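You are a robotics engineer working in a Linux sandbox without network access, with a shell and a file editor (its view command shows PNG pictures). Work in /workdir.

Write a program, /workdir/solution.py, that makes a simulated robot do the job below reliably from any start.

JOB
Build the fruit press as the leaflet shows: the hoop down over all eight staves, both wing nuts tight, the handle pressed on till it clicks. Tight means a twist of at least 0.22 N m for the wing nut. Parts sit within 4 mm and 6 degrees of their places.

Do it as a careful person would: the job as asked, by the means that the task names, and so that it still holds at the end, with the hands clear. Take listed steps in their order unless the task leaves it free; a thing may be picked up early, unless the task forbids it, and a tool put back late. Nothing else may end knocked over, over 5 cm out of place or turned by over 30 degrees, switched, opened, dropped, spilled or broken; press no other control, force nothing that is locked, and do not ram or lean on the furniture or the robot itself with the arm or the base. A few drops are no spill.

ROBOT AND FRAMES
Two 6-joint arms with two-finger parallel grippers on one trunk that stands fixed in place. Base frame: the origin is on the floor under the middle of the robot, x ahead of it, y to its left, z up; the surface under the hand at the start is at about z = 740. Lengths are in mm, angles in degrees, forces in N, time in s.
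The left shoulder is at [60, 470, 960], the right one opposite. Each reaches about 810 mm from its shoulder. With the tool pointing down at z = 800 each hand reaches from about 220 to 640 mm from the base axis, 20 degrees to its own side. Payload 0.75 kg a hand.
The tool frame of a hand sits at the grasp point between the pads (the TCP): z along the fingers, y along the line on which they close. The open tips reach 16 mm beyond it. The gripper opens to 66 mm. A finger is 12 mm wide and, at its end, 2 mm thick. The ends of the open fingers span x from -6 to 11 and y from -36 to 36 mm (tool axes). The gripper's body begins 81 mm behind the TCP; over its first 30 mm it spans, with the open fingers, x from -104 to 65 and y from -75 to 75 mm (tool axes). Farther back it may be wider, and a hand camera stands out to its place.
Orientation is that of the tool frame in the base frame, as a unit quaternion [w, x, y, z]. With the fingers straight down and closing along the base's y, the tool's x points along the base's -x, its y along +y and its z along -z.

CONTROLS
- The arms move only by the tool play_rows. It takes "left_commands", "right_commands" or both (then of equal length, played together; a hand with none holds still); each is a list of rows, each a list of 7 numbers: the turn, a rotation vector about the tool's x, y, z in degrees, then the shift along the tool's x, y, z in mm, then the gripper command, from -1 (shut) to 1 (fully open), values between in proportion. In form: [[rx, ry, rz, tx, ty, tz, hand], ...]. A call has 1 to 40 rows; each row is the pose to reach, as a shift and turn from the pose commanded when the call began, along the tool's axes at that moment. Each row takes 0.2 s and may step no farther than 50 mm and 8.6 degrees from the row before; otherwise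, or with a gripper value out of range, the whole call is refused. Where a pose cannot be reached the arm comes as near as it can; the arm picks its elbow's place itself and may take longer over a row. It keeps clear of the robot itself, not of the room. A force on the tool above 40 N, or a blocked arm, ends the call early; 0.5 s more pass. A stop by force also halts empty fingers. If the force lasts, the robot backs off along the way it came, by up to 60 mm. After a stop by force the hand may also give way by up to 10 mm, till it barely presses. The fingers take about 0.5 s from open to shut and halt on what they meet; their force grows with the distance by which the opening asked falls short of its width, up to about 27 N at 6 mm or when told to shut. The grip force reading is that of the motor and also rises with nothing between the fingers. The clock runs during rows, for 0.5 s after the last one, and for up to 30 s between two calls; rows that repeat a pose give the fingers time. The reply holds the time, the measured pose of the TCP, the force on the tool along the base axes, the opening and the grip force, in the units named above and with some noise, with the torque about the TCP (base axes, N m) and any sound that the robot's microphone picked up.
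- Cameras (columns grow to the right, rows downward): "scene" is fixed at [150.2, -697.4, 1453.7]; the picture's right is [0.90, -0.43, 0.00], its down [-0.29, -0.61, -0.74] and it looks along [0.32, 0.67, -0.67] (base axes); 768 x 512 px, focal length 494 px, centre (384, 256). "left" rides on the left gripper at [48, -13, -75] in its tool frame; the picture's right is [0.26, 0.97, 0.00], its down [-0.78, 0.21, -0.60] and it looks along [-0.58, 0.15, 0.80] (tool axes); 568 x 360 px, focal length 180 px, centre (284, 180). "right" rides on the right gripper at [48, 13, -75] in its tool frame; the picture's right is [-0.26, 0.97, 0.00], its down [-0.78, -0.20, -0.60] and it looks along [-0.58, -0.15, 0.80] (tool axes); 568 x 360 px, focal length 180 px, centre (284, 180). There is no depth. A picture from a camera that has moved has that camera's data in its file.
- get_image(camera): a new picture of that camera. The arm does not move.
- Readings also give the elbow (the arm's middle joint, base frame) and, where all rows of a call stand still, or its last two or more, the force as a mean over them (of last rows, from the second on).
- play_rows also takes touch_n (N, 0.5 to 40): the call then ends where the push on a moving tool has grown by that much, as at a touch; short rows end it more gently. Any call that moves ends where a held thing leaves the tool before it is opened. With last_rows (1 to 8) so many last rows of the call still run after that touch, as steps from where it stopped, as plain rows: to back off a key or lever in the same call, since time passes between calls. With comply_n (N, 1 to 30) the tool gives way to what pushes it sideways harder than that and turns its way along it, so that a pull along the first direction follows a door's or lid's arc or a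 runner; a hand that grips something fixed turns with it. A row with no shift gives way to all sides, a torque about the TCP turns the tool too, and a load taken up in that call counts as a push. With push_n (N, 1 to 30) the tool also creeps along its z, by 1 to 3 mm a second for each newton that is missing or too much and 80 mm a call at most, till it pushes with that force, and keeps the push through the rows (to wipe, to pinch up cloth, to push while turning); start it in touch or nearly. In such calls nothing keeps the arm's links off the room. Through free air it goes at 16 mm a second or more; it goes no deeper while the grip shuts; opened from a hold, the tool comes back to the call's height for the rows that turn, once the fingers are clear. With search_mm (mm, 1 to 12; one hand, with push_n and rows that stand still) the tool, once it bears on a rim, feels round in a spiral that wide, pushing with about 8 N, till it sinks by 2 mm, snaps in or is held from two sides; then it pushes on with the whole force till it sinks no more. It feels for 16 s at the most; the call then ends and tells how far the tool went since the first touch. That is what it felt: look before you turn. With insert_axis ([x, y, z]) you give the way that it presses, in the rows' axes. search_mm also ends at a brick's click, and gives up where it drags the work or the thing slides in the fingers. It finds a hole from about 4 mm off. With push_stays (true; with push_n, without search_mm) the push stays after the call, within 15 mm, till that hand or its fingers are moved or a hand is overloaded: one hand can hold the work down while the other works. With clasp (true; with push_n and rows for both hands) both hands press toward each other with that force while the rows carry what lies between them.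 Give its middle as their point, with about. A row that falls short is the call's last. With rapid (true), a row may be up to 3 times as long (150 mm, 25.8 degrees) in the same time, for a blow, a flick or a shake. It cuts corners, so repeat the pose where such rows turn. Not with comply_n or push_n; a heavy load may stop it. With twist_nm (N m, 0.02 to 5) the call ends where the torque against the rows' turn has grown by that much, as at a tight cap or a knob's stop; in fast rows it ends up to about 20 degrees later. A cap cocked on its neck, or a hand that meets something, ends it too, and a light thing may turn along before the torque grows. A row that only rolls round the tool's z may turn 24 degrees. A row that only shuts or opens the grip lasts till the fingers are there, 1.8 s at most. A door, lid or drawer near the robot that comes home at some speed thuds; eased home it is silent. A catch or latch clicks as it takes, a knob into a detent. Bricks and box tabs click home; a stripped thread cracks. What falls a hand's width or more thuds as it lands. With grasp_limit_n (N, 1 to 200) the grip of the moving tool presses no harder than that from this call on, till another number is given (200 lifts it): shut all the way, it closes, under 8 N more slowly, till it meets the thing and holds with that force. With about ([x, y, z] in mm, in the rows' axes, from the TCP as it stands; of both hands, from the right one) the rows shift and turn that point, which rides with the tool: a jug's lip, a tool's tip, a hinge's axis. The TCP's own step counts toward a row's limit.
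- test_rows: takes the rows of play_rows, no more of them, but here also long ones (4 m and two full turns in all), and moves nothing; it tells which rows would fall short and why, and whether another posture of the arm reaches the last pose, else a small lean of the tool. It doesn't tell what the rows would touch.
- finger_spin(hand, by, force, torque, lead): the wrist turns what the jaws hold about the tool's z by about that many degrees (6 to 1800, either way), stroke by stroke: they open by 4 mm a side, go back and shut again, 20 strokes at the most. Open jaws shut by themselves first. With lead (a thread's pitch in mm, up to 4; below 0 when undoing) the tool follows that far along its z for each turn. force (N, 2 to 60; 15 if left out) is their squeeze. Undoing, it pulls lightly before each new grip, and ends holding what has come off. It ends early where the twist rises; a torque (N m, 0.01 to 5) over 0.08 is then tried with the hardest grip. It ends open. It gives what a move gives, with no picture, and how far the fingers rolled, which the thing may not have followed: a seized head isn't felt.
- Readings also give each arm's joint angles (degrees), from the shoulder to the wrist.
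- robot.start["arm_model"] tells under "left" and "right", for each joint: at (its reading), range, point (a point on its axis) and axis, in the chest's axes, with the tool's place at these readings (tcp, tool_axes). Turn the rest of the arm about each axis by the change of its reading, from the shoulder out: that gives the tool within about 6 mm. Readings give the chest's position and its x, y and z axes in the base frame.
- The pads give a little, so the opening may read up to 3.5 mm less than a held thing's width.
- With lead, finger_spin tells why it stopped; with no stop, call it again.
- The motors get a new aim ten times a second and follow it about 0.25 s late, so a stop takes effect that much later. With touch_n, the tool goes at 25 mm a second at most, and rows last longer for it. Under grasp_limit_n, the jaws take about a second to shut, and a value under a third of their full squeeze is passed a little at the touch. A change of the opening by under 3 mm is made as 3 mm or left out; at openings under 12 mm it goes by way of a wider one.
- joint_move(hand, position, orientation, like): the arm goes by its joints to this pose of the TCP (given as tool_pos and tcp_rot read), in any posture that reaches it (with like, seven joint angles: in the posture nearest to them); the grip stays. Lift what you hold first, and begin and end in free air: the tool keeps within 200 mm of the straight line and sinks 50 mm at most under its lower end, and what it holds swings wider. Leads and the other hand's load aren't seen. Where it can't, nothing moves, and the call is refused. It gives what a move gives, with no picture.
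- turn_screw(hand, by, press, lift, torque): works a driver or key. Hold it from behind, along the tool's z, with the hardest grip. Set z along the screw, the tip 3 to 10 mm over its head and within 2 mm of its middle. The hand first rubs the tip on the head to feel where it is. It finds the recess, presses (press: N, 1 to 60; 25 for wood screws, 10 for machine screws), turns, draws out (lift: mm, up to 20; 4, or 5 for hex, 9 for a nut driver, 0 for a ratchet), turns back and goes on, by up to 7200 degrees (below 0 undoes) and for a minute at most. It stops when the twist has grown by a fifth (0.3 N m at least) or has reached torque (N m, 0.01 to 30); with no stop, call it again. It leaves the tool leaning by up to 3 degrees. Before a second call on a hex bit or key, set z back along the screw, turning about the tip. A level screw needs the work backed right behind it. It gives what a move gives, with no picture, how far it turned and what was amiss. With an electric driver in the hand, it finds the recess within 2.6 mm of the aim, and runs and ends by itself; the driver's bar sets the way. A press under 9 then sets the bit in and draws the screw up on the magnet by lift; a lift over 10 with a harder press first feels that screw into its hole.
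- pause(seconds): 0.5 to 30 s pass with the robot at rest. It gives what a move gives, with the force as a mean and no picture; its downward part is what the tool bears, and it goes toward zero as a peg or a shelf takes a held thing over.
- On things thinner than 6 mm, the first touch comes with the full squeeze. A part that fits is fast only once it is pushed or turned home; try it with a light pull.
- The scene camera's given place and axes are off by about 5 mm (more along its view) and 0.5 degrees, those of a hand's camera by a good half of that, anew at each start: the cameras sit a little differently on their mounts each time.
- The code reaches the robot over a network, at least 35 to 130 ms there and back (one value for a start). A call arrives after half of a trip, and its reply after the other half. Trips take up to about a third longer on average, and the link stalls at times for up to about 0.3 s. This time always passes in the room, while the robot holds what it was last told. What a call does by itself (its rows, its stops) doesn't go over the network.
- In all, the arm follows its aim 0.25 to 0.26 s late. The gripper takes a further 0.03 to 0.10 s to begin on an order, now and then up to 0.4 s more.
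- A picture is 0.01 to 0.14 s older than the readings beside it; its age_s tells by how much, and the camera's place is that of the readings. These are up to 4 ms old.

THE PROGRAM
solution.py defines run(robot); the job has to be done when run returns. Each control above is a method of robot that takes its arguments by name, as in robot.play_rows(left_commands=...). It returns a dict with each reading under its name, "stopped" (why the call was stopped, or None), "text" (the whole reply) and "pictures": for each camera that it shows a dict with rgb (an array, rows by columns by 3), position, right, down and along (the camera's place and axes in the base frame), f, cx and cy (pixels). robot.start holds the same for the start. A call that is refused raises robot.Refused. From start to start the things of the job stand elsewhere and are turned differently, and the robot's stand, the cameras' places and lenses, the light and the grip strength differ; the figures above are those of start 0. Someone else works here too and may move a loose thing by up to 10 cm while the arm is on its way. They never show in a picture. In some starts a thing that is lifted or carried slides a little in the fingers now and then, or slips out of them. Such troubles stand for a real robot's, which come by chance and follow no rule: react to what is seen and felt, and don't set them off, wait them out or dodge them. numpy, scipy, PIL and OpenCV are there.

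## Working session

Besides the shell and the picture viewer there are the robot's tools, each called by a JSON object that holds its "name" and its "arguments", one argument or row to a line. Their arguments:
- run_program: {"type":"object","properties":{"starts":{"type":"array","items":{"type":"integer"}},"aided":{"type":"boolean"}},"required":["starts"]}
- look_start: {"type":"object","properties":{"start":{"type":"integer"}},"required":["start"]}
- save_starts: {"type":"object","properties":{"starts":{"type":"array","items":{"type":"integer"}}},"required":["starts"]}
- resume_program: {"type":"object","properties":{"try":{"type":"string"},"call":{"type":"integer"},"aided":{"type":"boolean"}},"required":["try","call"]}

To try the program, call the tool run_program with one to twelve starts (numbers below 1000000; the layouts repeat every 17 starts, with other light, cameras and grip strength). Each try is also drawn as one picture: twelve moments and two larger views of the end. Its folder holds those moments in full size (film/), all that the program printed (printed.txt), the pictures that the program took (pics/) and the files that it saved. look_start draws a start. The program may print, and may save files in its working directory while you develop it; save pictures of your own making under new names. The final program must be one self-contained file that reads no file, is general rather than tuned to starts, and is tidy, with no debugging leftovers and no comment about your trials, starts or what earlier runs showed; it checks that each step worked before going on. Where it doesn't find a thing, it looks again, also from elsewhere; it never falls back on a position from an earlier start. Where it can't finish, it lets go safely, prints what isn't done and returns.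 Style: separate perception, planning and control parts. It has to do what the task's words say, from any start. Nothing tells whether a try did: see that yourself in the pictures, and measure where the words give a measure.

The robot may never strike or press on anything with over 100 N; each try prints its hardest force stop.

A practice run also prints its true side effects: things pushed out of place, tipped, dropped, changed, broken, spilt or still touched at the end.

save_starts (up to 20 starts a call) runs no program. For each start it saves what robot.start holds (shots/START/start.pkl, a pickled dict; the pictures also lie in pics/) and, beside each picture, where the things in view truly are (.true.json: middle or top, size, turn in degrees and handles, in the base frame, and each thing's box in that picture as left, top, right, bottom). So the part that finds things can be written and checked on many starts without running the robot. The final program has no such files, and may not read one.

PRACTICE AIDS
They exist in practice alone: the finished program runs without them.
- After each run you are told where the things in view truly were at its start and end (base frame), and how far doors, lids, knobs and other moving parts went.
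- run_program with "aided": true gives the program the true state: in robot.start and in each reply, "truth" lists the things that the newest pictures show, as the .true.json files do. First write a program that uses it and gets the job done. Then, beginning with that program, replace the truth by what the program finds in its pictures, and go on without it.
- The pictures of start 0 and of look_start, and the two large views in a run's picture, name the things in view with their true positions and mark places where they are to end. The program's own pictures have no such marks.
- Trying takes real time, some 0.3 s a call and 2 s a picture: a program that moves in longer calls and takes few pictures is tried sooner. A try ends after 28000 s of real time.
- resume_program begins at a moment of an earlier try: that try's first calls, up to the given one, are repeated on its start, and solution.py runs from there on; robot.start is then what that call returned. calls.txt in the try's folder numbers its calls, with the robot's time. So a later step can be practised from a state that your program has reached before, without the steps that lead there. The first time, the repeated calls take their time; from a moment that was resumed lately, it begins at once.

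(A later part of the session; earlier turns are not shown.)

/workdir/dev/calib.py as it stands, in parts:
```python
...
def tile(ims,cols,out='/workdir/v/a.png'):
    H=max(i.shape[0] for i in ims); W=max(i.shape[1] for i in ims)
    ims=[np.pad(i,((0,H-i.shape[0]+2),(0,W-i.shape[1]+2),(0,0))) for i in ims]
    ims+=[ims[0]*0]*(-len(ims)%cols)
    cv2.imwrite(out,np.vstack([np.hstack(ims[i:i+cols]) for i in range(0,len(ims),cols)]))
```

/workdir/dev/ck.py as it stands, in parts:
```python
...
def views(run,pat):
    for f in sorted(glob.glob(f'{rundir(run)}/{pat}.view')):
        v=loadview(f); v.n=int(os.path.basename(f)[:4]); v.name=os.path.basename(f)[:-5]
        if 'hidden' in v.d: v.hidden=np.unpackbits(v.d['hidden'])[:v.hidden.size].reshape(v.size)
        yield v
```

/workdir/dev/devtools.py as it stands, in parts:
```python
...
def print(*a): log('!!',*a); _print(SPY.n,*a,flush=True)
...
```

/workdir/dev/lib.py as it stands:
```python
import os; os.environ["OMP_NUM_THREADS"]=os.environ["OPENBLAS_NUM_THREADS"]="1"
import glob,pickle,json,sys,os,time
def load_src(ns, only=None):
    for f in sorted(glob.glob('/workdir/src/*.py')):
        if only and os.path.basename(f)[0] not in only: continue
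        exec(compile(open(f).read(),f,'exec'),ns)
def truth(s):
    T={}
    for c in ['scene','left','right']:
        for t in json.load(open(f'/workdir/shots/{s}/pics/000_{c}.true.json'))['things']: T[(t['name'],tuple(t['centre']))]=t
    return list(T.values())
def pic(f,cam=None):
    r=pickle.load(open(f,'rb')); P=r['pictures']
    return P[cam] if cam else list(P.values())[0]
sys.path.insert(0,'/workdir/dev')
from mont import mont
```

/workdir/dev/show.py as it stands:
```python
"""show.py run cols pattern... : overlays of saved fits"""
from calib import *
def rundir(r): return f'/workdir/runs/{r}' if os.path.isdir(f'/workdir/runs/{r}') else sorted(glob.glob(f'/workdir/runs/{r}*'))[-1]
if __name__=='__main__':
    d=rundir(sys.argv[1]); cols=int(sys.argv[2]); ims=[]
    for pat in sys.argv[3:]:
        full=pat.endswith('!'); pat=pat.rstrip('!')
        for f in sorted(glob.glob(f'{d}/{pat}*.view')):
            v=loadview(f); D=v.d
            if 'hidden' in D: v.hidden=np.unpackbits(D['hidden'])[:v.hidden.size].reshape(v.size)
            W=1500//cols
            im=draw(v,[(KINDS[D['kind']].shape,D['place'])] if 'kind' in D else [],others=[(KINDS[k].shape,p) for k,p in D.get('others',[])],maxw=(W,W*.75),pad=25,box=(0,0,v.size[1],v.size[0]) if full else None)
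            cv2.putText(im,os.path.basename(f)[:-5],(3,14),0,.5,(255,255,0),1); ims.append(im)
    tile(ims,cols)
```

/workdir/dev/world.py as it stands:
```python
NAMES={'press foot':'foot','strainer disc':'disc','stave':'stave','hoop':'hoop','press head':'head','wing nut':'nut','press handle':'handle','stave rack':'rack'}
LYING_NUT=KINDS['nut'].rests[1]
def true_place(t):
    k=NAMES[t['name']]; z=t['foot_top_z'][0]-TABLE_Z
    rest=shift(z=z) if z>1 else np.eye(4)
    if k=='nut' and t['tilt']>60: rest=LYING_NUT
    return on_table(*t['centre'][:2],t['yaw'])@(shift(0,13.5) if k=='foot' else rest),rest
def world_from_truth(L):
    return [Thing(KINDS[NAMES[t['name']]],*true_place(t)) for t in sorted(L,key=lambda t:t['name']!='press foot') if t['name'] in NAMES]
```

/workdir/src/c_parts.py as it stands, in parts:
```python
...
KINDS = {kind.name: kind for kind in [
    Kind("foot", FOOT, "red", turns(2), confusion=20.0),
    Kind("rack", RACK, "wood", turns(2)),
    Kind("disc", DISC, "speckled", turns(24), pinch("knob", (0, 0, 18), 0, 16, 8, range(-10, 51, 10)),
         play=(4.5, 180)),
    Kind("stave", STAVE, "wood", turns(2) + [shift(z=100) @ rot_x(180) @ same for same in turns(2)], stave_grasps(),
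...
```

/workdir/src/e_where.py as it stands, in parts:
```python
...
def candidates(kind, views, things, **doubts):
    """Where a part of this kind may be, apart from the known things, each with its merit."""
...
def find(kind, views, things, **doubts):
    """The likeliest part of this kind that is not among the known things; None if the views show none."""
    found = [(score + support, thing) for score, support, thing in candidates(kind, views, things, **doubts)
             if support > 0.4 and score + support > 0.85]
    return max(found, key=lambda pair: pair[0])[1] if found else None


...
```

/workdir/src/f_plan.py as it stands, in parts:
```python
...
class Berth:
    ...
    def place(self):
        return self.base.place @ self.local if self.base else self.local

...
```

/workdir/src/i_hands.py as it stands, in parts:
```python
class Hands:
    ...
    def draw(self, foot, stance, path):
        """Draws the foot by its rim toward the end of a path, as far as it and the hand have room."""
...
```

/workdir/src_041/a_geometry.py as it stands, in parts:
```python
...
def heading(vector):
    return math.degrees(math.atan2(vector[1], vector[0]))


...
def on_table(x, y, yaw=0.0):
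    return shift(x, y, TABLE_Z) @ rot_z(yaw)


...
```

{"name": "run_program", "arguments": {
  "starts": [41,49,42,39,38,47,35,37,48,50,44,46],
  "aided": true
}}

```text
start 41: the program ran to its end; ended at 1250 s after 931 calls; force stops 0; side effects: none; picture: runs/042_start41/film.png
truly, at the start (base frame, mm): press foot middle [494.0, -58.0, 845.0], turned -85.0 degrees; strainer disc middle [408.0, -269.0, 753.0], turned 130.0 degrees; stave middle [483.0, 240.0, 802.0], turned -89.0 degrees; stave middle [533.0, 241.0, 802.0], turned -89.0 degrees; stave middle [583.0, 242.0, 802.0], turned -89.0 degrees; stave middle [633.0, 243.0, 802.0], turned -89.0 degrees; stave middle [484.0, 170.0, 802.0], turned -89.0 degrees; stave middle [534.0, 171.0, 802.0], turned -89.0 degrees; stave middle [584.0, 172.0, 802.0], turned -89.0 degrees; stave middle [634.0, 173.0, 802.0], turned -89.0 degrees; hoop middle [419.0, -459.0, 749.0], turned 48.0 degrees; press head middle [626.0, -346.0, 800.0], turned 112.0 degrees; wing nut middle [419.0, 134.0, 749.0], turned 27.0 degrees; wing nut middle [692.0, -129.0, 749.0], turned 171.0 degrees; press handle middle [377.0, 241.0, 751.0], turned 48.0 degrees; stave rack middle [559.0, 207.0, 753.0], turned -89.0 degrees
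truly, at the end (base frame, mm): press foot middle [356.0, -15.0, 845.0], turned -93.0 degrees; strainer disc middle [369.0, -17.0, 803.0], turned -61.0 degrees; stave middle [333.0, 26.0, 840.0], turned -139.0 degrees; stave middle [330.0, -51.0, 840.0], turned -48.0 degrees; stave middle [373.0, 39.0, 840.0], turned -4.0 degrees; stave middle [425.0, -19.0, 840.0], turned -94.0 degrees; stave middle [411.0, 21.0, 840.0], turned -48.0 degrees; stave middle [407.0, -57.0, 840.0], turned 42.0 degrees; stave middle [315.0, -12.0, 840.0], turned -94.0 degrees; stave middle [367.0, -70.0, 840.0], turned 176.0 degrees; hoop middle [371.0, -14.0, 885.0], turned -65.0 degrees; press head middle [370.0, -16.0, 935.0], turned 87.0 degrees; wing nut middle [550.0, -419.0, 751.0], turned 58.0 degrees; press handle middle [377.0, 241.0, 751.0], turned 48.0 degrees
94 Trying again: the nut lies otherwise than it seemed.
207 Trying again: the fingers do not get round the foot.
862 Trying again: the foot is not where it was.
930 Stopped, because the foot is nowhere to be seen. Not done: the wing nuts, the handle.

start 49: the program ran to its end; ended at 1254 s after 1210 calls; force stops 1, the hardest at 40 N; side effects: none; picture: runs/042_start49/film.png
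truly, at the start (base frame, mm): press foot middle [586.0, -103.0, 845.0], turned -113.0 degrees; strainer disc middle [376.0, -228.0, 753.0], turned -89.0 degrees; stave middle [361.0, 199.0, 802.0], turned -84.0 degrees; stave middle [411.0, 204.0, 802.0], turned -84.0 degrees; stave middle [460.0, 210.0, 802.0], turned -84.0 degrees; stave middle [510.0, 215.0, 802.0], turned -84.0 degrees; stave middle [368.0, 130.0, 802.0], turned -84.0 degrees; stave middle [418.0, 135.0, 802.0], turned -84.0 degrees; stave middle [468.0, 140.0, 802.0], turned -84.0 degrees; stave middle [517.0, 145.0, 802.0], turned -84.0 degrees; hoop middle [339.0, -408.0, 749.0], turned -119.0 degrees; press head middle [559.0, -432.0, 800.0], turned -127.0 degrees; wing nut middle [326.0, -132.0, 749.0], turned -123.0 degrees; wing nut middle [384.0, 18.0, 749.0], turned -8.0 degrees; press handle middle [386.0, 359.0, 751.0], turned 107.0 degrees; stave rack middle [439.0, 172.0, 753.0], turned -84.0 degrees
truly, at the end (base frame, mm): press foot middle [356.0, -46.0, 845.0], turned -97.0 degrees; strainer disc middle [370.0, -46.0, 803.0], turned -33.0 degrees; stave middle [365.0, 199.0, 802.0], turned -86.0 degrees; stave middle [415.0, 203.0, 802.0], turned -86.0 degrees; stave middle [523.0, 155.0, 804.0], turned -84.0 degrees; stave middle [375.0, 8.0, 840.0], turned -7.0 degrees; stave middle [424.0, -53.0, 840.0], turned -97.0 degrees; stave middle [404.0, -90.0, 840.0], turned 39.0 degrees; stave middle [315.0, -41.0, 840.0], turned -97.0 degrees; stave middle [363.0, -102.0, 840.0], turned 174.0 degrees; hoop middle [339.0, -408.0, 749.0], turned -119.0 degrees; press head middle [559.0, -432.0, 800.0], turned -127.0 degrees; wing nut middle [488.0, -311.0, 751.0], turned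 -75.0 degrees; wing nut middle [532.0, 342.0, 751.0], turned -105.0 degrees; press handle middle [386.0, 359.0, 751.0], turned 107.0 degrees
832 Trying again: the stave does not go in.
953 Trying again: the stave does not go in.
1074 Trying again: the stave does not go in.
1196 Trying again: the stave does not go in.
1196 Stopped, because the hands could not be freed. Not done: the staves, the hoop, the head, the wing nuts, the handle.

start 42: the program ran to its end; ended at 1714 s after 1202 calls; force stops 0; side effects: none; picture: runs/042_start42/film.png
truly, at the start (base frame, mm): press foot middle [441.0, -72.0, 845.0], turned -170.0 degrees; strainer disc middle [300.0, -268.0, 753.0], turned -74.0 degrees; stave middle [449.0, 194.0, 802.0], turned -102.0 degrees; stave middle [498.0, 184.0, 802.0], turned -102.0 degrees; stave middle [547.0, 173.0, 802.0], turned -102.0 degrees; stave middle [596.0, 163.0, 802.0], turned -102.0 degrees; stave middle [435.0, 126.0, 802.0], turned -102.0 degrees; stave middle [484.0, 115.0, 802.0], turned -102.0 degrees; stave middle [532.0, 105.0, 802.0], turned -102.0 degrees; stave middle [581.0, 94.0, 802.0], turned -102.0 degrees; hoop middle [304.0, -428.0, 749.0], turned -92.0 degrees; press head middle [534.0, -422.0, 800.0], turned -75.0 degrees; wing nut middle [271.0, -166.0, 749.0], turned 10.0 degrees; wing nut middle [265.0, -65.0, 749.0], turned 60.0 degrees; press handle middle [334.0, 163.0, 751.0], turned -16.0 degrees; stave rack middle [515.0, 144.0, 753.0], turned -102.0 degrees
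truly, at the end (base frame, mm): press foot middle [369.0, -11.0, 845.0], turned 126.0 degrees; strainer disc middle [359.0, -17.0, 803.0], turned 44.0 degrees; stave middle [304.0, -10.0, 840.0], turned -99.0 degrees; stave middle [350.0, -73.0, 840.0], turned -9.0 degrees; stave middle [313.0, -51.0, 840.0], turned -54.0 degrees; stave middle [367.0, 36.0, 840.0], turned -10.0 degrees; stave middle [412.0, -28.0, 840.0], turned -99.0 degrees; stave middle [403.0, 13.0, 840.0], turned -54.0 degrees; stave middle [326.0, 27.0, 840.0], turned -144.0 degrees; stave middle [391.0, -63.0, 840.0], turned -144.0 degrees; hoop middle [358.0, -17.0, 885.0], turned 52.0 degrees; press head middle [359.0, -19.0, 935.0], turned -54.0 degrees; wing nut middle [417.0, -100.0, 950.0], turned 73.0 degrees; wing nut middle [300.0, 63.0, 950.0], turned -126.0 degrees; press handle middle [359.0, -19.0, 993.0], turned -54.0 degrees
61 Trying again: the nut lies otherwise than it seemed.
70 Trying again: the arm fell short of a pose.
643 Trying again: the hoop is not where it was.
913 Trying again: stopped in row 5 (left hand): the held thing left the tool; the commanded pose is now the measured one.
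914 Trying again: stopped in row 1 (left hand): the held thing left the tool; the commanded pose is now the measured one.
962 Trying again: the nut lies otherwise than it seemed.
1201 The press is built.

start 39: the program ran to its end; ended at 1709 s after 1418 calls; force stops 1, the hardest at 40 N; side effects: none; picture: runs/042_start39/film.png
truly, at the start (base frame, mm): press foot middle [617.0, -116.0, 845.0], turned -81.0 degrees; strainer disc middle [371.0, -231.0, 753.0], turned -56.0 degrees; stave middle [444.0, 179.0, 802.0], turned -98.0 degrees; stave middle [494.0, 172.0, 802.0], turned -98.0 degrees; stave middle [543.0, 165.0, 802.0], turned -98.0 degrees; stave middle [593.0, 157.0, 802.0], turned -98.0 degrees; stave middle [434.0, 110.0, 802.0], turned -98.0 degrees; stave middle [484.0, 103.0, 802.0], turned -98.0 degrees; stave middle [533.0, 95.0, 802.0], turned -98.0 degrees; stave middle [583.0, 88.0, 802.0], turned -98.0 degrees; hoop middle [388.0, -435.0, 749.0], turned -33.0 degrees; press head middle [621.0, -370.0, 800.0], turned -141.0 degrees; wing nut middle [301.0, 126.0, 749.0], turned 90.0 degrees; wing nut middle [328.0, -67.0, 749.0], turned -57.0 degrees; press handle middle [678.0, 218.0, 751.0], turned 174.0 degrees; stave rack middle [514.0, 134.0, 753.0], turned -98.0 degrees
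truly, at the end (base frame, mm): press foot middle [349.0, -39.0, 845.0], turned -88.0 degrees; strainer disc middle [364.0, -39.0, 803.0], turned -160.0 degrees; stave middle [323.0, -1.0, 840.0], turned 47.0 degrees; stave middle [361.0, 16.0, 840.0], turned 2.0 degrees; stave middle [308.0, -41.0, 840.0], turned -88.0 degrees; stave middle [326.0, -79.0, 840.0], turned -42.0 degrees; stave middle [418.0, -36.0, 840.0], turned -87.0 degrees; stave middle [365.0, -93.0, 840.0], turned -177.0 degrees; hoop middle [363.0, -39.0, 885.0], turned -97.0 degrees; press head middle [364.0, -39.0, 935.0], turned -88.0 degrees; wing nut middle [359.0, 61.0, 950.0], turned 80.0 degrees; wing nut middle [367.0, -139.0, 950.0], turned -141.0 degrees; press handle middle [364.0, -39.0, 993.0], turned -88.0 degrees
263 Trying again: stopped in row 1 (right hand): the force on the tool passed its limit at 40 N (the readings are from after the stop); the commanded pose is now the measured one.
1133 Trying again: the nut does not go in.
1417 The press is built.

start 38: the program ran to its end; ended at 135 s after 68 calls; force stops 0; side effects: none; picture: runs/042_start38/film.png
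truly, at the start (base frame, mm): press foot middle [495.0, -9.0, 845.0], turned -92.0 degrees; strainer disc middle [319.0, -209.0, 753.0], turned -127.0 degrees; stave middle [455.0, 297.0, 802.0], turned -92.0 degrees; stave middle [505.0, 295.0, 802.0], turned -92.0 degrees; stave middle [555.0, 294.0, 802.0], turned -92.0 degrees; stave middle [605.0, 292.0, 802.0], turned -92.0 degrees; stave middle [453.0, 227.0, 802.0], turned -92.0 degrees; stave middle [503.0, 225.0, 802.0], turned -92.0 degrees; stave middle [553.0, 224.0, 802.0], turned -92.0 degrees; stave middle [603.0, 222.0, 802.0], turned -92.0 degrees; hoop middle [348.0, -414.0, 749.0], turned -89.0 degrees; press head middle [558.0, -281.0, 800.0], turned 133.0 degrees; wing nut middle [423.0, 152.0, 749.0], turned 138.0 degrees; wing nut middle [368.0, 231.0, 749.0], turned 169.0 degrees; press handle middle [668.0, 113.0, 751.0], turned 172.0 degrees; stave rack middle [529.0, 260.0, 753.0], turned -92.0 degrees
truly, at the end (base frame, mm): press foot middle [495.0, -9.0, 845.0], turned -92.0 degrees; strainer disc middle [319.0, -209.0, 753.0], turned -127.0 degrees; stave middle [455.0, 297.0, 802.0], turned -92.0 degrees; stave middle [505.0, 295.0, 802.0], turned -92.0 degrees; stave middle [555.0, 294.0, 802.0], turned -92.0 degrees; stave middle [605.0, 292.0, 802.0], turned -92.0 degrees; stave middle [453.0, 227.0, 802.0], turned -92.0 degrees; stave middle [503.0, 225.0, 802.0], turned -92.0 degrees; stave middle [553.0, 224.0, 802.0], turned -92.0 degrees; stave middle [603.0, 222.0, 802.0], turned -92.0 degrees; hoop middle [348.0, -414.0, 749.0], turned -89.0 degrees; press head middle [558.0, -281.0, 800.0], turned 133.0 degrees; wing nut middle [423.0, 152.0, 749.0], turned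 138.0 degrees; wing nut middle [368.0, 231.0, 749.0], turned 169.0 degrees; press handle middle [668.0, 113.0, 751.0], turned 172.0 degrees
67 Stopped, because the rack is nowhere to be seen. Not done: finding the parts, laying out the nuts, drawing the foot near, the strainer disc, the staves, the hoop, the head, the wing nuts, the handle.

start 47: the program ran to its end; ended at 1500 s after 1100 calls; force stops 0; side effects: none; picture: runs/042_start47/film.png
truly, at the start (base frame, mm): press foot middle [565.0, -31.0, 845.0], turned -90.0 degrees; strainer disc middle [388.0, -223.0, 753.0], turned -101.0 degrees; stave middle [436.0, 231.0, 802.0], turned -98.0 degrees; stave middle [486.0, 224.0, 802.0], turned -98.0 degrees; stave middle [536.0, 217.0, 802.0], turned -98.0 degrees; stave middle [585.0, 210.0, 802.0], turned -98.0 degrees; stave middle [427.0, 162.0, 802.0], turned -98.0 degrees; stave middle [476.0, 155.0, 802.0], turned -98.0 degrees; stave middle [526.0, 148.0, 802.0], turned -98.0 degrees; stave middle [575.0, 141.0, 802.0], turned -98.0 degrees; hoop middle [402.0, -378.0, 749.0], turned 178.0 degrees; press head middle [647.0, -346.0, 800.0], turned -81.0 degrees; wing nut middle [302.0, -81.0, 749.0], turned -2.0 degrees; wing nut middle [315.0, 42.0, 749.0], turned 147.0 degrees; press handle middle [743.0, 227.0, 751.0], turned -88.0 degrees; stave rack middle [506.0, 186.0, 753.0], turned -98.0 degrees
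truly, at the end (base frame, mm): press foot middle [344.0, -13.0, 845.0], turned -91.0 degrees; strainer disc middle [358.0, -12.0, 803.0], turned 139.0 degrees; stave middle [319.0, 27.0, 840.0], turned -136.0 degrees; stave middle [319.0, -51.0, 840.0], turned 135.0 degrees; stave middle [302.0, -13.0, 840.0], turned -91.0 degrees; stave middle [397.0, 25.0, 840.0], turned 134.0 degrees; stave middle [395.0, -53.0, 840.0], turned -136.0 degrees; stave middle [413.0, -14.0, 840.0], turned -90.0 degrees; stave middle [357.0, -67.0, 840.0], turned 179.0 degrees; hoop middle [359.0, -13.0, 885.0], turned 106.0 degrees; press head middle [357.0, -13.0, 935.0], turned -91.0 degrees; wing nut middle [356.0, -113.0, 950.0], turned -145.0 degrees; wing nut middle [358.0, 87.0, 950.0], turned 116.0 degrees; press handle middle [836.0, 198.0, 751.0], turned -87.0 degrees
63 Trying again: the nut lies otherwise than it seemed.
1092 Trying again: the handle is not where it was.
1099 Stopped, because the handle cannot be brought to its place. Not done: the handle.

start 35: the program ran to its end; ended at 346 s after 208 calls; force stops 0; side effects: none; picture: runs/042_start35/film.png
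truly, at the start (base frame, mm): press foot middle [441.0, -8.0, 845.0], turned -79.0 degrees; strainer disc middle [626.0, -44.0, 753.0], turned -170.0 degrees; stave middle [401.0, 281.0, 802.0], turned -95.0 degrees; stave middle [451.0, 277.0, 802.0], turned -95.0 degrees; stave middle [501.0, 273.0, 802.0], turned -95.0 degrees; stave middle [551.0, 269.0, 802.0], turned -95.0 degrees; stave middle [395.0, 211.0, 802.0], turned -95.0 degrees; stave middle [445.0, 207.0, 802.0], turned -95.0 degrees; stave middle [495.0, 203.0, 802.0], turned -95.0 degrees; stave middle [545.0, 199.0, 802.0], turned -95.0 degrees; hoop middle [331.0, -312.0, 749.0], turned -159.0 degrees; press head middle [497.0, -313.0, 800.0], turned -92.0 degrees; wing nut middle [287.0, -131.0, 749.0], turned 90.0 degrees; wing nut middle [387.0, -182.0, 749.0], turned 74.0 degrees; press handle middle [509.0, 406.0, 751.0], turned 7.0 degrees; stave rack middle [473.0, 240.0, 753.0], turned -95.0 degrees
truly, at the end (base frame, mm): press foot middle [340.0, 3.0, 845.0], turned -74.0 degrees; strainer disc middle [665.0, 31.0, 753.0], turned -170.0 degrees; stave middle [545.0, 199.0, 802.0], turned -95.0 degrees; hoop middle [331.0, -312.0, 749.0], turned -159.0 degrees; press head middle [497.0, -313.0, 800.0], turned -92.0 degrees; wing nut middle [399.0, -466.0, 751.0], turned -125.0 degrees
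200 Trying again: the disc is not where it was.
207 Stopped, because the disc cannot be brought to its place. Not done: the strainer disc, the staves, the hoop, the head, the wing nuts, the handle.

start 37: the program ran to its end; ended at 1517 s after 1159 calls; force stops 0; side effects: none; picture: runs/042_start37/film.png
truly, at the start (base frame, mm): press foot middle [456.0, -8.0, 845.0], turned -86.0 degrees; strainer disc middle [278.0, -75.0, 753.0], turned 179.0 degrees; stave middle [318.0, 235.0, 802.0], turned -92.0 degrees; stave middle [368.0, 233.0, 802.0], turned -92.0 degrees; stave middle [418.0, 231.0, 802.0], turned -92.0 degrees; stave middle [468.0, 229.0, 802.0], turned -92.0 degrees; stave middle [315.0, 165.0, 802.0], turned -92.0 degrees; stave middle [365.0, 163.0, 802.0], turned -92.0 degrees; stave middle [415.0, 161.0, 802.0], turned -92.0 degrees; stave middle [465.0, 159.0, 802.0], turned -92.0 degrees; hoop middle [324.0, -318.0, 749.0], turned 105.0 degrees; press head middle [624.0, -315.0, 800.0], turned 83.0 degrees; wing nut middle [461.0, -228.0, 749.0], turned -115.0 degrees; wing nut middle [287.0, 51.0, 749.0], turned 43.0 degrees; press handle middle [584.0, 225.0, 751.0], turned -4.0 degrees; stave rack middle [392.0, 197.0, 753.0], turned -92.0 degrees
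truly, at the end (base frame, mm): press foot middle [339.0, -15.0, 845.0], turned -76.0 degrees; strainer disc middle [350.0, -13.0, 803.0], turned -107.0 degrees; stave middle [305.0, 16.0, 840.0], turned 59.0 degrees; stave middle [381.0, 35.0, 840.0], turned 149.0 degrees; stave middle [339.0, 41.0, 840.0], turned 14.0 degrees; stave middle [405.0, 2.0, 840.0], turned 104.0 degrees; stave middle [324.0, -59.0, 840.0], turned -31.0 degrees; stave middle [299.0, -26.0, 840.0], turned -76.0 degrees; stave middle [366.0, -64.0, 840.0], turned -166.0 degrees; hoop middle [352.0, -14.0, 885.0], turned -18.0 degrees; press head middle [352.0, -11.0, 935.0], turned 104.0 degrees; wing nut middle [376.0, -109.0, 950.0], turned 10.0 degrees; wing nut middle [328.0, 85.0, 950.0], turned -89.0 degrees; press handle middle [352.0, -11.0, 993.0], turned 105.0 degrees; stave rack middle [394.0, 196.0, 753.0], turned -92.0 degrees
637 Trying again: the nut is not where it was.
1038 Trying again: the nut is stuck above the bar.
1158 The press is built.

start 48: the program ran to its end; ended at 1074 s after 825 calls; force stops 0; side effects: none; picture: runs/042_start48/film.png
truly, at the start (base frame, mm): press foot middle [521.0, -65.0, 845.0], turned 69.0 degrees; strainer disc middle [313.0, -75.0, 753.0], turned 17.0 degrees; stave middle [376.0, 246.0, 802.0], turned -89.0 degrees; stave middle [426.0, 246.0, 802.0], turned -89.0 degrees; stave middle [476.0, 247.0, 802.0], turned -89.0 degrees; stave middle [526.0, 248.0, 802.0], turned -89.0 degrees; stave middle [377.0, 176.0, 802.0], turned -89.0 degrees; stave middle [427.0, 176.0, 802.0], turned -89.0 degrees; stave middle [477.0, 177.0, 802.0], turned -89.0 degrees; stave middle [527.0, 178.0, 802.0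], turned -89.0 degrees; hoop middle [316.0, -398.0, 749.0], turned -83.0 degrees; press head middle [599.0, -374.0, 800.0], turned 54.0 degrees; wing nut middle [296.0, 96.0, 749.0], turned 24.0 degrees; wing nut middle [291.0, -198.0, 749.0], turned -36.0 degrees; press handle middle [630.0, 187.0, 751.0], turned -24.0 degrees; stave rack middle [451.0, 212.0, 753.0], turned -89.0 degrees
truly, at the end (base frame, mm): press foot middle [379.0, -22.0, 845.0], turned 86.0 degrees; strainer disc middle [365.0, -21.0, 803.0], turned -108.0 degrees; stave middle [329.0, 20.0, 840.0], turned -139.0 degrees; stave middle [407.0, 14.0, 840.0], turned 131.0 degrees; stave middle [369.0, 34.0, 840.0], turned -4.0 degrees; stave middle [420.0, -26.0, 840.0], turned -94.0 degrees; stave middle [324.0, -57.0, 840.0], turned -49.0 degrees; stave middle [401.0, -63.0, 840.0], turned 41.0 degrees; stave middle [311.0, -18.0, 840.0], turned 86.0 degrees; stave middle [362.0, -76.0, 840.0], turned 176.0 degrees; hoop middle [365.0, -20.0, 885.0], turned 87.0 degrees; press head middle [366.0, -20.0, 935.0], turned 86.0 degrees; wing nut middle [334.0, -257.0, 751.0], turned -88.0 degrees; press handle middle [630.0, 187.0, 751.0], turned -24.0 degrees
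95 Trying again: the nut lies otherwise than it seemed.
758 Trying again: the foot is not where it was.
824 Stopped, because the foot is nowhere to be seen. Not done: the wing nuts, the handle.

start 50: the program ran to its end; ended at 1501 s after 1120 calls; force stops 1, the hardest at 40 N; side effects: none; picture: runs/042_start50/film.png
truly, at the start (base frame, mm): press foot middle [510.0, -19.0, 845.0], turned -84.0 degrees; strainer disc middle [316.0, -222.0, 753.0], turned 69.0 degrees; stave middle [484.0, 289.0, 802.0], turned -96.0 degrees; stave middle [534.0, 285.0, 802.0], turned -96.0 degrees; stave middle [584.0, 280.0, 802.0], turned -96.0 degrees; stave middle [633.0, 275.0, 802.0], turned -96.0 degrees; stave middle [477.0, 220.0, 802.0], turned -96.0 degrees; stave middle [527.0, 215.0, 802.0], turned -96.0 degrees; stave middle [577.0, 210.0, 802.0], turned -96.0 degrees; stave middle [627.0, 205.0, 802.0], turned -96.0 degrees; hoop middle [375.0, -469.0, 749.0], turned 91.0 degrees; press head middle [568.0, -271.0, 800.0], turned 144.0 degrees; wing nut middle [318.0, -64.0, 749.0], turned -77.0 degrees; wing nut middle [368.0, 79.0, 749.0], turned 92.0 degrees; press handle middle [368.0, 354.0, 751.0], turned 141.0 degrees; stave rack middle [555.0, 247.0, 753.0], turned -96.0 degrees
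truly, at the end (base frame, mm): press foot middle [341.0, 4.0, 845.0], turned -68.0 degrees; strainer disc middle [355.0, 10.0, 803.0], turned -149.0 degrees; stave middle [302.0, 31.0, 840.0], turned 67.0 degrees; stave middle [332.0, -42.0, 840.0], turned 156.0 degrees; stave middle [404.0, -13.0, 840.0], turned -113.0 degrees; stave middle [404.0, 29.0, 840.0], turned -69.0 degrees; stave middle [375.0, 59.0, 840.0], turned -23.0 degrees; stave middle [302.0, -12.0, 840.0], turned -69.0 degrees; stave middle [373.0, -42.0, 840.0], turned -158.0 degrees; hoop middle [353.0, 10.0, 885.0], turned -28.0 degrees; press head middle [354.0, 8.0, 935.0], turned 111.0 degrees; wing nut middle [390.0, -84.0, 950.0], turned 80.0 degrees; press handle middle [354.0, 8.0, 993.0], turned -69.0 degrees
30 Trying again: the nut lies otherwise than it seemed.
628 Trying again: the hoop does not sit as it should.
1119 The press is built.

start 44: the program ran to its end; ended at 1467 s after 1109 calls; force stops 0; side effects: none; picture: runs/042_start44/film.png
truly, at the start (base frame, mm): press foot middle [486.0, -39.0, 845.0], turned -87.0 degrees; strainer disc middle [293.0, -161.0, 753.0], turned 17.0 degrees; stave middle [446.0, 212.0, 802.0], turned -67.0 degrees; stave middle [492.0, 231.0, 802.0], turned -67.0 degrees; stave middle [538.0, 251.0, 802.0], turned -67.0 degrees; stave middle [584.0, 271.0, 802.0], turned -67.0 degrees; stave middle [474.0, 147.0, 802.0], turned -67.0 degrees; stave middle [520.0, 167.0, 802.0], turned -67.0 degrees; stave middle [566.0, 187.0, 802.0], turned -67.0 degrees; stave middle [612.0, 206.0, 802.0], turned -67.0 degrees; hoop middle [340.0, -330.0, 749.0], turned 92.0 degrees; press head middle [602.0, -334.0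, 800.0], turned -118.0 degrees; wing nut middle [273.0, -30.0, 749.0], turned 48.0 degrees; wing nut middle [402.0, 375.0, 749.0], turned 133.0 degrees; press handle middle [304.0, 302.0, 751.0], turned -100.0 degrees; stave rack middle [529.0, 209.0, 753.0], turned -67.0 degrees
truly, at the end (base frame, mm): press foot middle [337.0, -15.0, 845.0], turned -85.0 degrees; strainer disc middle [352.0, -13.0, 803.0], turned -136.0 degrees; stave middle [309.0, 21.0, 840.0], turned 50.0 degrees; stave middle [386.0, 28.0, 840.0], turned -40.0 degrees; stave middle [393.0, -50.0, 840.0], turned 50.0 degrees; stave middle [295.0, -19.0, 840.0], turned -85.0 degrees; stave middle [315.0, -56.0, 840.0], turned -40.0 degrees; stave middle [346.0, 41.0, 840.0], turned 5.0 degrees; stave middle [405.0, -9.0, 840.0], turned -85.0 degrees; stave middle [355.0, -69.0, 840.0], turned -175.0 degrees; hoop middle [351.0, -15.0, 885.0], turned 1.0 degrees; press head middle [350.0, -14.0, 935.0], turned -85.0 degrees; wing nut middle [359.0, -114.0, 950.0], turned -139.0 degrees; wing nut middle [342.0, 85.0, 950.0], turned -135.0 degrees; press handle middle [350.0, -14.0, 993.0], turned 94.0 degrees
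631 Trying again: stopped in row 1 (right hand): the held thing left the tool; the commanded pose is now the measured one.
1108 The press is built.

start 46: the program ran to its end; ended at 1394 s after 1086 calls; force stops 0; side effects: none; picture: runs/042_start46/film.png
truly, at the start (base frame, mm): press foot middle [581.0, -75.0, 845.0], turned 102.0 degrees; strainer disc middle [394.0, -127.0, 753.0], turned 3.0 degrees; stave middle [454.0, 187.0, 802.0], turned -93.0 degrees; stave middle [504.0, 185.0, 802.0], turned -93.0 degrees; stave middle [554.0, 182.0, 802.0], turned -93.0 degrees; stave middle [604.0, 180.0, 802.0], turned -93.0 degrees; stave middle [451.0, 117.0, 802.0], turned -93.0 degrees; stave middle [501.0, 115.0, 802.0], turned -93.0 degrees; stave middle [551.0, 112.0, 802.0], turned -93.0 degrees; stave middle [601.0, 110.0, 802.0], turned -93.0 degrees; hoop middle [384.0, -444.0, 749.0], turned -100.0 degrees; press head middle [621.0, -409.0, 800.0], turned 83.0 degrees; wing nut middle [361.0, 129.0, 749.0], turned -153.0 degrees; wing nut middle [388.0, -29.0, 749.0], turned -20.0 degrees; press handle middle [547.0, 318.0, 751.0], turned 158.0 degrees; stave rack middle [528.0, 148.0, 753.0], turned -93.0 degrees
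truly, at the end (base frame, mm): press foot middle [380.0, -28.0, 845.0], turned 95.0 degrees; strainer disc middle [367.0, -27.0, 803.0], turned -6.0 degrees; stave middle [324.0, 5.0, 840.0], turned -129.0 degrees; stave middle [360.0, 25.0, 840.0], turned 6.0 degrees; stave middle [408.0, -63.0, 840.0], turned -130.0 degrees; stave middle [312.0, -35.0, 840.0], turned -85.0 degrees; stave middle [331.0, -72.0, 840.0], turned -39.0 degrees; stave middle [421.0, -24.0, 840.0], turned -85.0 degrees; stave middle [372.0, -84.0, 840.0], turned -175.0 degrees; hoop middle [367.0, -30.0, 885.0], turned -163.0 degrees; press head middle [367.0, -28.0, 935.0], turned 96.0 degrees; wing nut middle [357.0, 70.0, 950.0], turned 82.0 degrees; wing nut middle [376.0, -129.0, 950.0], turned -138.0 degrees; press handle middle [367.0, -28.0, 993.0], turned 92.0 degrees
1085 The press is built.
```

```bash
cd /workdir; cp -r src src_042; grep -n "" runs/042_start41/log.txt | awk -F'[: ]' '$2>=835 && $2<=900' | cut -d: -f2- | grep -v "step to" | cut -c1-200 | head -50; echo; awk '$1>=735 && $1<=790' runs/042_start48/log.txt | grep -v "step to" | cut -c1-200 | head -40; echo; cut -c1-250 runs/042_start38/log.txt; cat dev/show2.py
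```

```text
836   grip 39 39.3
839 track foot 0.65 191 moved [0.5 0.  0.5] [ 0. -0.  0.]
839 track head 0.74 503 moved [-0.8 -0.   0.8] [ 0.  -0.4 -0. ]
839 == LEFT head [376.2 -11.2 935.1] -93 [([370.0, -16.0, 935.0], 87.0, 0)] foot [([356.0, -15.0, 845.0], -93.0, 0)]
839 ===== STEP fit_nuts
839 checkpoint
839 checkpoint
839 == GRASP nut left tips 0 41 cost 0.03 open 65 [426.6 434.8 751. ]
842 track nut 0.74 102 moved [ 2.4 -0.1  0.4] [-0.  -0.1  0.4]
844 track nut 0.76 125 moved [-0.2  0.2  0.2] [-0.   0.1  0. ]
851   grip 0 40.7
854 == LEAVE foot cost 0.09 open 65 [381.   89.5 944.3]
855 held nut 0.72 119 slack 1 lips moved [ 0.2 -0.2  0.2] [ 0.5 -0.4 -0.3] at [429.6 435.  782.6] [([429.0, 428.0, 782.0], -130.0, 0)]
857 held nut 0.73 120 slack 1 lips moved [-0.1 -0.   0.1] [ 0.3 -0.2  0.1] at [415.1 220.2 982.9] [([413.0, 212.0, 982.0], 1.0, 0)]
859 track foot 0.36 151 moved [-0.3  3.4  1.7] [ 0.1  0.1 -0. ]
859 track foot 0.35 163 moved [1.7 4.5 6.7] [-0.2  0.   0.5]
859 held nut 0.73 120 slack 0.12 lips moved [ 0.  -0.  -0.1] [ 0.   0.1 -0. ] at [379.3  87.3 983.4] [([375.0, 80.0, 983.0], -13.0, 1)]
861 track foot 0.35 146 moved [2.  4.1 3.1] [0.2 0.  1.1]
861 track foot 0.39 151 moved [3.3 3.9 5.8] [0.4 0.4 1.5]
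861 held nut 0.74 120 slack 0.12 lips moved [ 0.1 -0.  -0. ] [ 0.   0.2 -0. ] at [380.9  87.6 969.8] [([377.0, 80.0, 970.0], -14.0, 1)]
862 !! Trying again: the foot is not where it was.
864 == LEAVE None cost 0.05 open 65 [426.6 434.8 740. ]
865 held nut 0.75 119 slack 1 lips moved [-0.  -0.  -0.2] [-0.  -0.4  0. ] at [ 381.2   89.2 1004.8] [([378.0, 82.0, 1004.0], -13.0, 0)]
867 held nut 0.73 120 slack 1 lips moved [ 0. -0. -0.] [-0.   0.2  0.1] at [429.4 432.8 780.1] [([429.0, 426.0, 779.0], -130.0, 1)]
868 held nut 0.72 120 slack 0.12 lips moved [ 0.  0. -0.] [ 0.  0. -0.] at [429.3 432.8 780.1] [([429.0, 426.0, 779.0], -130.0, 1)]
871 held nut 0.74 120 slack 0.12 lips moved [ 0.1  0.  -0. ] [-0.   0.1 -0. ] at [426.7 435.5 760.1] [([427.0, 428.0, 760.0], -130.0, 1)]
880   grip 65 64.6
883 track nut 0.76 102 moved [-0.4  0.4  0.9] [-0.3 -0.1 -0.1]
883 == LEFT nut [426.2 435.2 751. ] -130 [([426.0, 428.0, 751.0], -130.0, 0)] foot [([356.0, -15.0, 845.0], -93.0, 0)]
886   grip 66 65.9
891 track foot 0.37 1228 moved [-0.3  0.4  0.5] [-0.1 -0.1 -0. ]
891 track foot 0.4 1141 moved [-0.2  0.8  2.1] [ 0.1 -0.1 -0.2]
891 track foot 0.39 1120 moved [-0.8  0.3  1.3] [ 0.2 -0.1  0. ]
897 find foot 6 None
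900   grip 66 64.6

735 track foot 0.64 200 moved [ 0.1  0.1 -0. ] [0.1 0.1 0.1]
735 track head 0.7 525 moved [-0.2  1.1  0.9] [-0.1 -0.4 -0.1]
735 == LEFT head [363.3 -20.4 935.7] -94 [([366.0, -20.0, 935.0], 86.0, 0)] foot [([379.0, -22.0, 845.0], 86.0, 0)]
735 ===== STEP fit_nuts
735 checkpoint
735 checkpoint
735 == GRASP nut left tips 0 41 cost 0.13 open 65 [396.8 374.7 751. ]
738 track nut 0.65 99 moved [2.6 2.4 0.3] [ 0.1 -0.1 -0.2]
740 track nut 0.71 118 moved [-0.   0.2  0.3] [-0.1  0.1  0.2]
747   grip 0 40.7
750 == LEAVE foot cost 0.09 open 65 [369.8  80.2 944.9]
751 held nut 0.72 115 slack 1 lips moved [ 0.9 -0.3 -0.7] [ 0.2 -0.3  0. ] at [398.7 376.5 781. ] [([401.0, 370.0, 780.0], -71.0, 0)]
753 held nut 0.67 116 slack 1 lips moved [-0.1  0.   0.2] [0.1 0.  0. ] at [365.5 222.8 984.3] [([367.0, 216.0, 983.0], -1.0, 1)]
755 track foot 0.26 155 moved [0.4 5.4 1.1] [ 0.5  0.  -0.3]
755 track foot 0.23 177 moved [2.8 5.5 6.9] [ 0.7 -0.1  0.8]
755 held nut 0.69 116 slack 0.12 lips moved [ 0. -0. -0.] [-0.  0. -0.] at [367.5  79.4 985. ] [([370.0, 73.0, 985.0], -14.0, 1)]
757 track foot 0.25 144 moved [0.2 5.5 0.2] [ 0.6  0.  -0.3]
757 track foot 0.25 174 moved [6.2 6.9 4.1] [1.2 0.7 2.3]
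757 held nut 0.71 116 slack 0.12 lips moved [ 0.1 -0.  -0. ] [ 0.   0.2 -0. ] at [369.4  79.2 971.7] [([372.0, 73.0, 972.0], -14.0, 1)]
758 !! Trying again: the foot is not where it was.
760 == LEAVE None cost 0.13 open 65 [396.8 374.7 740. ]
761 held nut 0.68 116 slack 1 lips moved [ 0.1 -0.  -0.3] [-0.2 -0.1  0. ] at [ 368.6   80.9 1003.1] [([370.0, 75.0, 1003.0], -14.0, 1)]
763 held nut 0.7 116 slack 1 lips moved [-0.1  0.  -0. ] [ 0.1 -0.1  0.1] at [399.4 375.3 780.4] [([401.0, 368.0, 779.0], -71.0, 0)]
764 held nut 0.7 116 slack 0.12 lips moved [ 0.  0. -0.] [ 0. -0. -0.] at [399.5 375.4 780.4] [([401.0, 368.0, 779.0], -71.0, 0)]
767 held nut 0.74 116 slack 0.12 lips moved [ 0. -0.  0.] [ 0.  0. -0.] at [396.8 375.5 760.4] [([399.0, 369.0, 759.0], -71.0, 1)]
774   grip 65 64.6
777 track nut 0.67 102 moved [ 0.4 -0.2  1.2] [-0.2 -0.1 -0.1]
777 == LEFT nut [397.2 374.5 751. ] -71 [([399.0, 368.0, 751.0], -71.0, 0)] foot [([379.0, -22.0, 845.0], 86.0, 0)]
780   grip 66 66.1
785 track foot 0.34 1221 moved [ 0.9 -0.4  0.2] [-0.1 -0.2 -0.2]
785 track foot 0.38 1147 moved [1.5 1.4 0.3] [ 0.1 -0.  -0.1]
785 track foot 0.42 1099 moved [0.  2.7 1.2] [0.  0.2 0. ]

0 ===== STEP find_parts
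27 find foot 12 (array([518.6, -10.6, 845.5]), 88, 0, [([495.0, -9.0, 845.0], -92.0, 0)])
27 errors {'left': array([ 0.7,  0.6,  0. , -3.1,  0.7,  0.9, -1.5, -0.6,  4.4,  0.4,  1.2,  0. ]), 'right': array([-0.1,  0.3, -0.4,  0.7,  0.6, -0.3,  1.5,  0.6,  2.8,  1.4, -1.2,  0. ])}
27 find foot 12 (array([514.3,  -7. , 845.5]), 88, 0, [([495.0, -9.0, 845.0], -92.0, 0)])
27 errors {'left': array([ 0.7,  0.6,  0. , -3.1,  0.7,  0.9, -1.5, -0.6,  4.2,  0.4,  1.2,  0. ]), 'right': array([-0.1,  0.3, -0.4,  0.6,  0.6, -0.3,  1.5,  0.6,  3. ,  1.4, -1.2,  0. ])}
27 find rack 12 None
34 find rack 15 None
41 find rack 18 None
67 find rack 30 None
67 !! Stopped, because the rack is nowhere to be seen. Not done: finding the parts, laying out the nuts, drawing the foot near, the strainer disc, the staves, the hoop, the head, the wing nuts, the handle.
68 cpu 46.3
"""show2.py cols run:pattern[!] ... : overlays of saved fits from several runs"""
from calib import *
from show import rundir
cols=int(sys.argv[1]); ims=[]
for a in sys.argv[2:]:
    r,pat=a.split(':'); d=rundir(r)
    full=pat.endswith('!'); pat=pat.rstrip('!')
    for f in sorted(glob.glob(f'{d}/{pat}*.view')):
        v=loadview(f); D=v.d
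        if 'hidden' in D: v.hidden=np.unpackbits(D['hidden'])[:v.hidden.size].reshape(v.size)
        W=1500//cols
        im=draw(v,[(KINDS[D['kind']].shape,D['place'])] if 'kind' in D else [],others=[(KINDS[k].shape,p) for k,p in D.get('others',[])],maxw=(W,W*.75),pad=40,box=(0,0,v.size[1],v.size[0]) if full else None)
        cv2.putText(im,r+' '+os.path.basename(f)[:-5],(3,14),0,.5,(255,255,0),1); ims.append(im)
tile(ims,cols)
```

```bash
cd /workdir/dev; ls ../runs/042_start48 | grep -E "^07(55|57|85)"; python show2.py 2 '042_start48:0755_foot!' '042_start48:0785_foot!' '042_start41:0859_foot!' '042_start41:0891_foot!' 2>&1 | tail -3; sed -n 1,60p calib.py; cat ck.py
```

```text
0755_foot.view
0755_held_nut.view
0757_foot.view
0757_held_nut.view
0785_foot.view
0785_look.view
from lib import *
load_src(globals())
np.set_printoptions(precision=2,suppress=True,linewidth=200)
def qp(r,h): q=r[h+'_tcp_rot']; return pose(Rotation.from_quat([*q[1:],q[0]]).as_matrix(), r[h+'_tool_pos'])
def draw(view,items,sc=3,box=None,gamma=.7,others=(),pad=12,maxw=None):
    im=(255*(view.rgb[:,:,::-1]/255.)**gamma).astype(np.uint8)
    os_=[Outline(view,s,T,2,[x for x in items if x[1] is not T]+list(others)) for s,T in items]
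    os2=[(o,T) for o,(s,T) in zip(os_,items) if o.count]
    if box is None:
        if os2:
            P=np.vstack([o.pixels for o,T in os2]); x0,y0=np.maximum(P.min(0)-pad,0).astype(int); x1,y1=(P.max(0)+pad).astype(int)
        else: x0,y0,x1,y1=0,0,568,360
    else: x0,y0,x1,y1=box
    im=im[y0:y1,x0:x1]
    if maxw: sc=min(maxw[0]/im.shape[1],maxw[1]/im.shape[0])
    im=cv2.resize(im,None,fx=sc,fy=sc,interpolation=cv2.INTER_CUBIC)
    for o,T in os2:
        w=o.match(T,.7)[1]/np.maximum(o.weight,1e-6)
        for p,ww in zip(o.pixels,w):
            c=((p-(x0,y0)+.5)*sc-.5)*16
            cv2.circle(im,(int(c[0]),int(c[1])),14,(0,255,0) if ww>.5 else (255,0,255),-1,cv2.LINE_AA,4)
    return im
def calibrate(build,par,obs,free,blurs=(3,2,1.5,1,1,.8,.8),spacing=2.5,sig=4.,verbose=True):
    """obs: list of dict(views, place, prior, cov, others, sub=[T...])"""
    par=dict(par); p0=dict(par); n=len(free)
    for blur in blurs:
        S=Shape(build(par),spacing)
        dV=[]
        for k in free:
            q=dict(par); q[k]+=.01
            V=np.vstack([b[0] for _,b in build(q)]); d=(V-S.vertices)/.01
            dV.append(d[S.ends[:,0]]*(1-S.share[:,None])+d[S.ends[:,1]]*S.share[:,None])
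        dV=np.array(dV)
        H=np.eye(n)/sig**2; g=np.array([p0[k]-par[k] for k in free])/sig**2; sup=[]
        for o in obs:
            F=Fit(o['views'],S,o['prior'],o['cov'],o.get('others',()),start=o['place'],blurs=(blur,)); o['place']=F.place; o['fit']=F; sup.append(F.support)
            K=inv(o['cov']); A=K.copy(); a=-K@twist(inv(o['prior'])@F.place); B=np.zeros((6,n))
            for ol in F.outlines:
                gaps,w=ol.match(F.place,blur*.7); w=w/max(blur,1)**2; J=ol.jacobian(F.place)
                Jp=np.einsum('nj,knj->nk',J[:,:3],dV[:,ol.index])
                A+=J.T@(J*w[:,None]); a+=J.T@(gaps*w); B+=J.T@(Jp*w[:,None]); H+=Jp.T@(Jp*w[:,None]); g+=Jp.T@(gaps*w)
            H-=B.T@inv(A)@B; g-=B.T@inv(A)@a; o['sch']=(inv(A),a,B)
        dx=np.linalg.solve(H,g)
        for o in obs: Ai,a,B=o['sch']; o['place']=o['place']@untwist(Ai@(a-B@dx))
        for k,d in zip(free,dx): par[k]+=d
        if verbose: print('blur',blur,'support',np.mean(sup).round(3),'step',np.abs(dx).max().round(2))
    sd=np.sqrt(np.diag(inv(H)))
    print(', '.join(f'{k}={par[k]:.1f}' for k in par)); print('weak:',{k:round(s,1) for k,s in zip(free,sd) if s>.4})
    return par
def mount_of(d,h):
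    v=View(d['pictures'][h]); T=qp(d,h)
    F=Fit([v],jaws_shape(d[h+'_finger_gap']),T,spread(T,(2.5,2.5,4),.3,v.camera),blurs=(10,7,5,3,2,1,1))
    return inv(F.place)@v.camera, inv(T)@v.camera   # true, given camera in tool
_mc={}
def hview(run,name,start,gap=66):
    r=pickle.load(open(f'/workdir/runs/{run}/{name}.pkl','rb')); h=list(r['pictures'])[0]; p=r['pictures'][h]
    if (start,h) not in _mc: _mc[start,h]=mount_of(pickle.load(open(f'/workdir/shots/{start}/start.pkl','rb')),h)
    true,given=_mc[start,h]; tool=camera_of(p)@inv(given)
    v=View(p,tool@true,tool,gap); v.truth=r.get('truth'); v.hand=h
    return v
from calib import *
exec(open("/workdir/dev/world.py").read())
def rundir(r): return f'/workdir/runs/{r}' if os.path.isdir(f'/workdir/runs/{r}') else sorted(glob.glob(f'/workdir/runs/{r}*'))[-1]
def things_at(run,n):
    fs=[f for f in glob.glob(rundir(run)+'/ckpt_*.pkl') if int(f.split('_')[-1][:-4])<=n]
    d=pickle.load(open(max(fs,key=lambda f:int(f.split('_')[-1][:-4])),'rb'))
    T=[Thing(KINDS[t['name']],t['place']) for t in d['things']]
    for t,p in zip(T,d['things']): t.__dict__.update(p); t.seat=None if p['seat'] is None else T[p['seat']]
    return T
def one(T,name): return [t for t in T if t.name==name][0]
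def views(run,pat):
    for f in sorted(glob.glob(f'{rundir(run)}/{pat}.view')):
        v=loadview(f); v.n=int(os.path.basename(f)[:4]); v.name=os.path.basename(f)[:-5]
        if 'hidden' in v.d: v.hidden=np.unpackbits(v.d['hidden'])[:v.hidden.size].reshape(v.size)
        yield v
```

View /workdir/v/a.png

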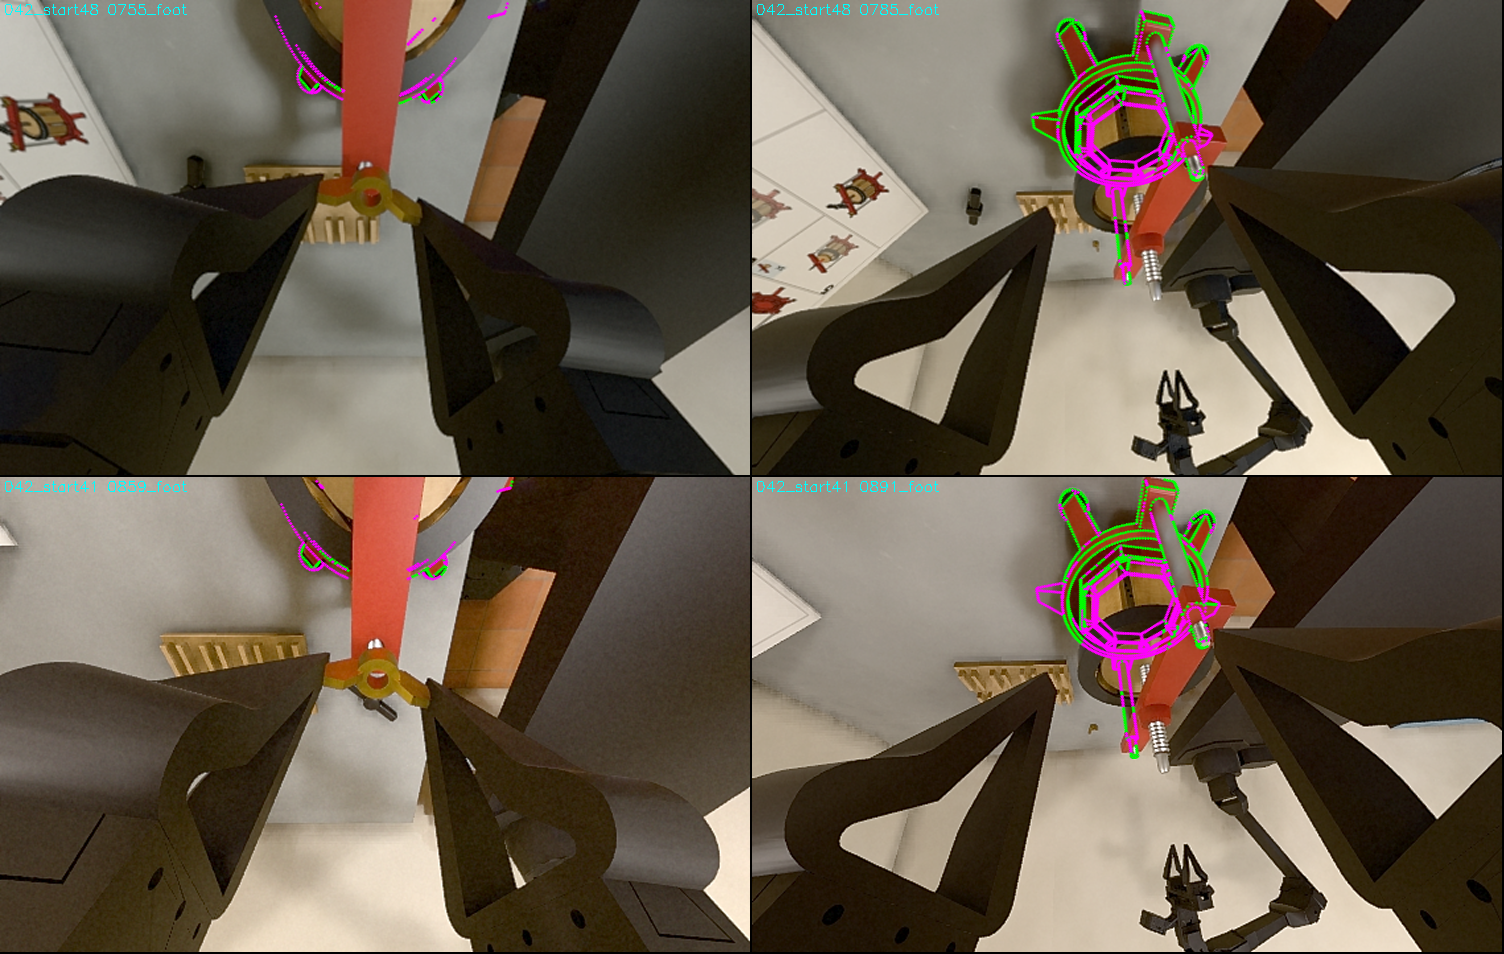

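```bash
cd /workdir/dev; cat > t_rack.py <<'EOF'
from ck import *
run=sys.argv[1]
V=list(views(run,'00[0-2]*_look'))
print(len(V))
foot=find(KINDS['foot'],V,[])
kind=KINDS['rack']
for score,support,thing in candidates(kind,V,[foot]):
    print(round(score,2),round(support,2),thing.centre,round(heading(thing.place[:2,0])))
T=on_table(529+3,260,-92)
ims=[draw(v,[(kind.shape,T)],maxw=(500,375),pad=50) for v in V[:6]]
tile(ims,3)
EOF
python t_rack.py 042_start38
```

```text
12
0.41 0.33 [540.11 245.13 753.  ] 91
0.41 0.13 [ 203.86 -213.72  753.  ] 0
0.39 0.07 [204.4  259.02 753.  ] -1
```

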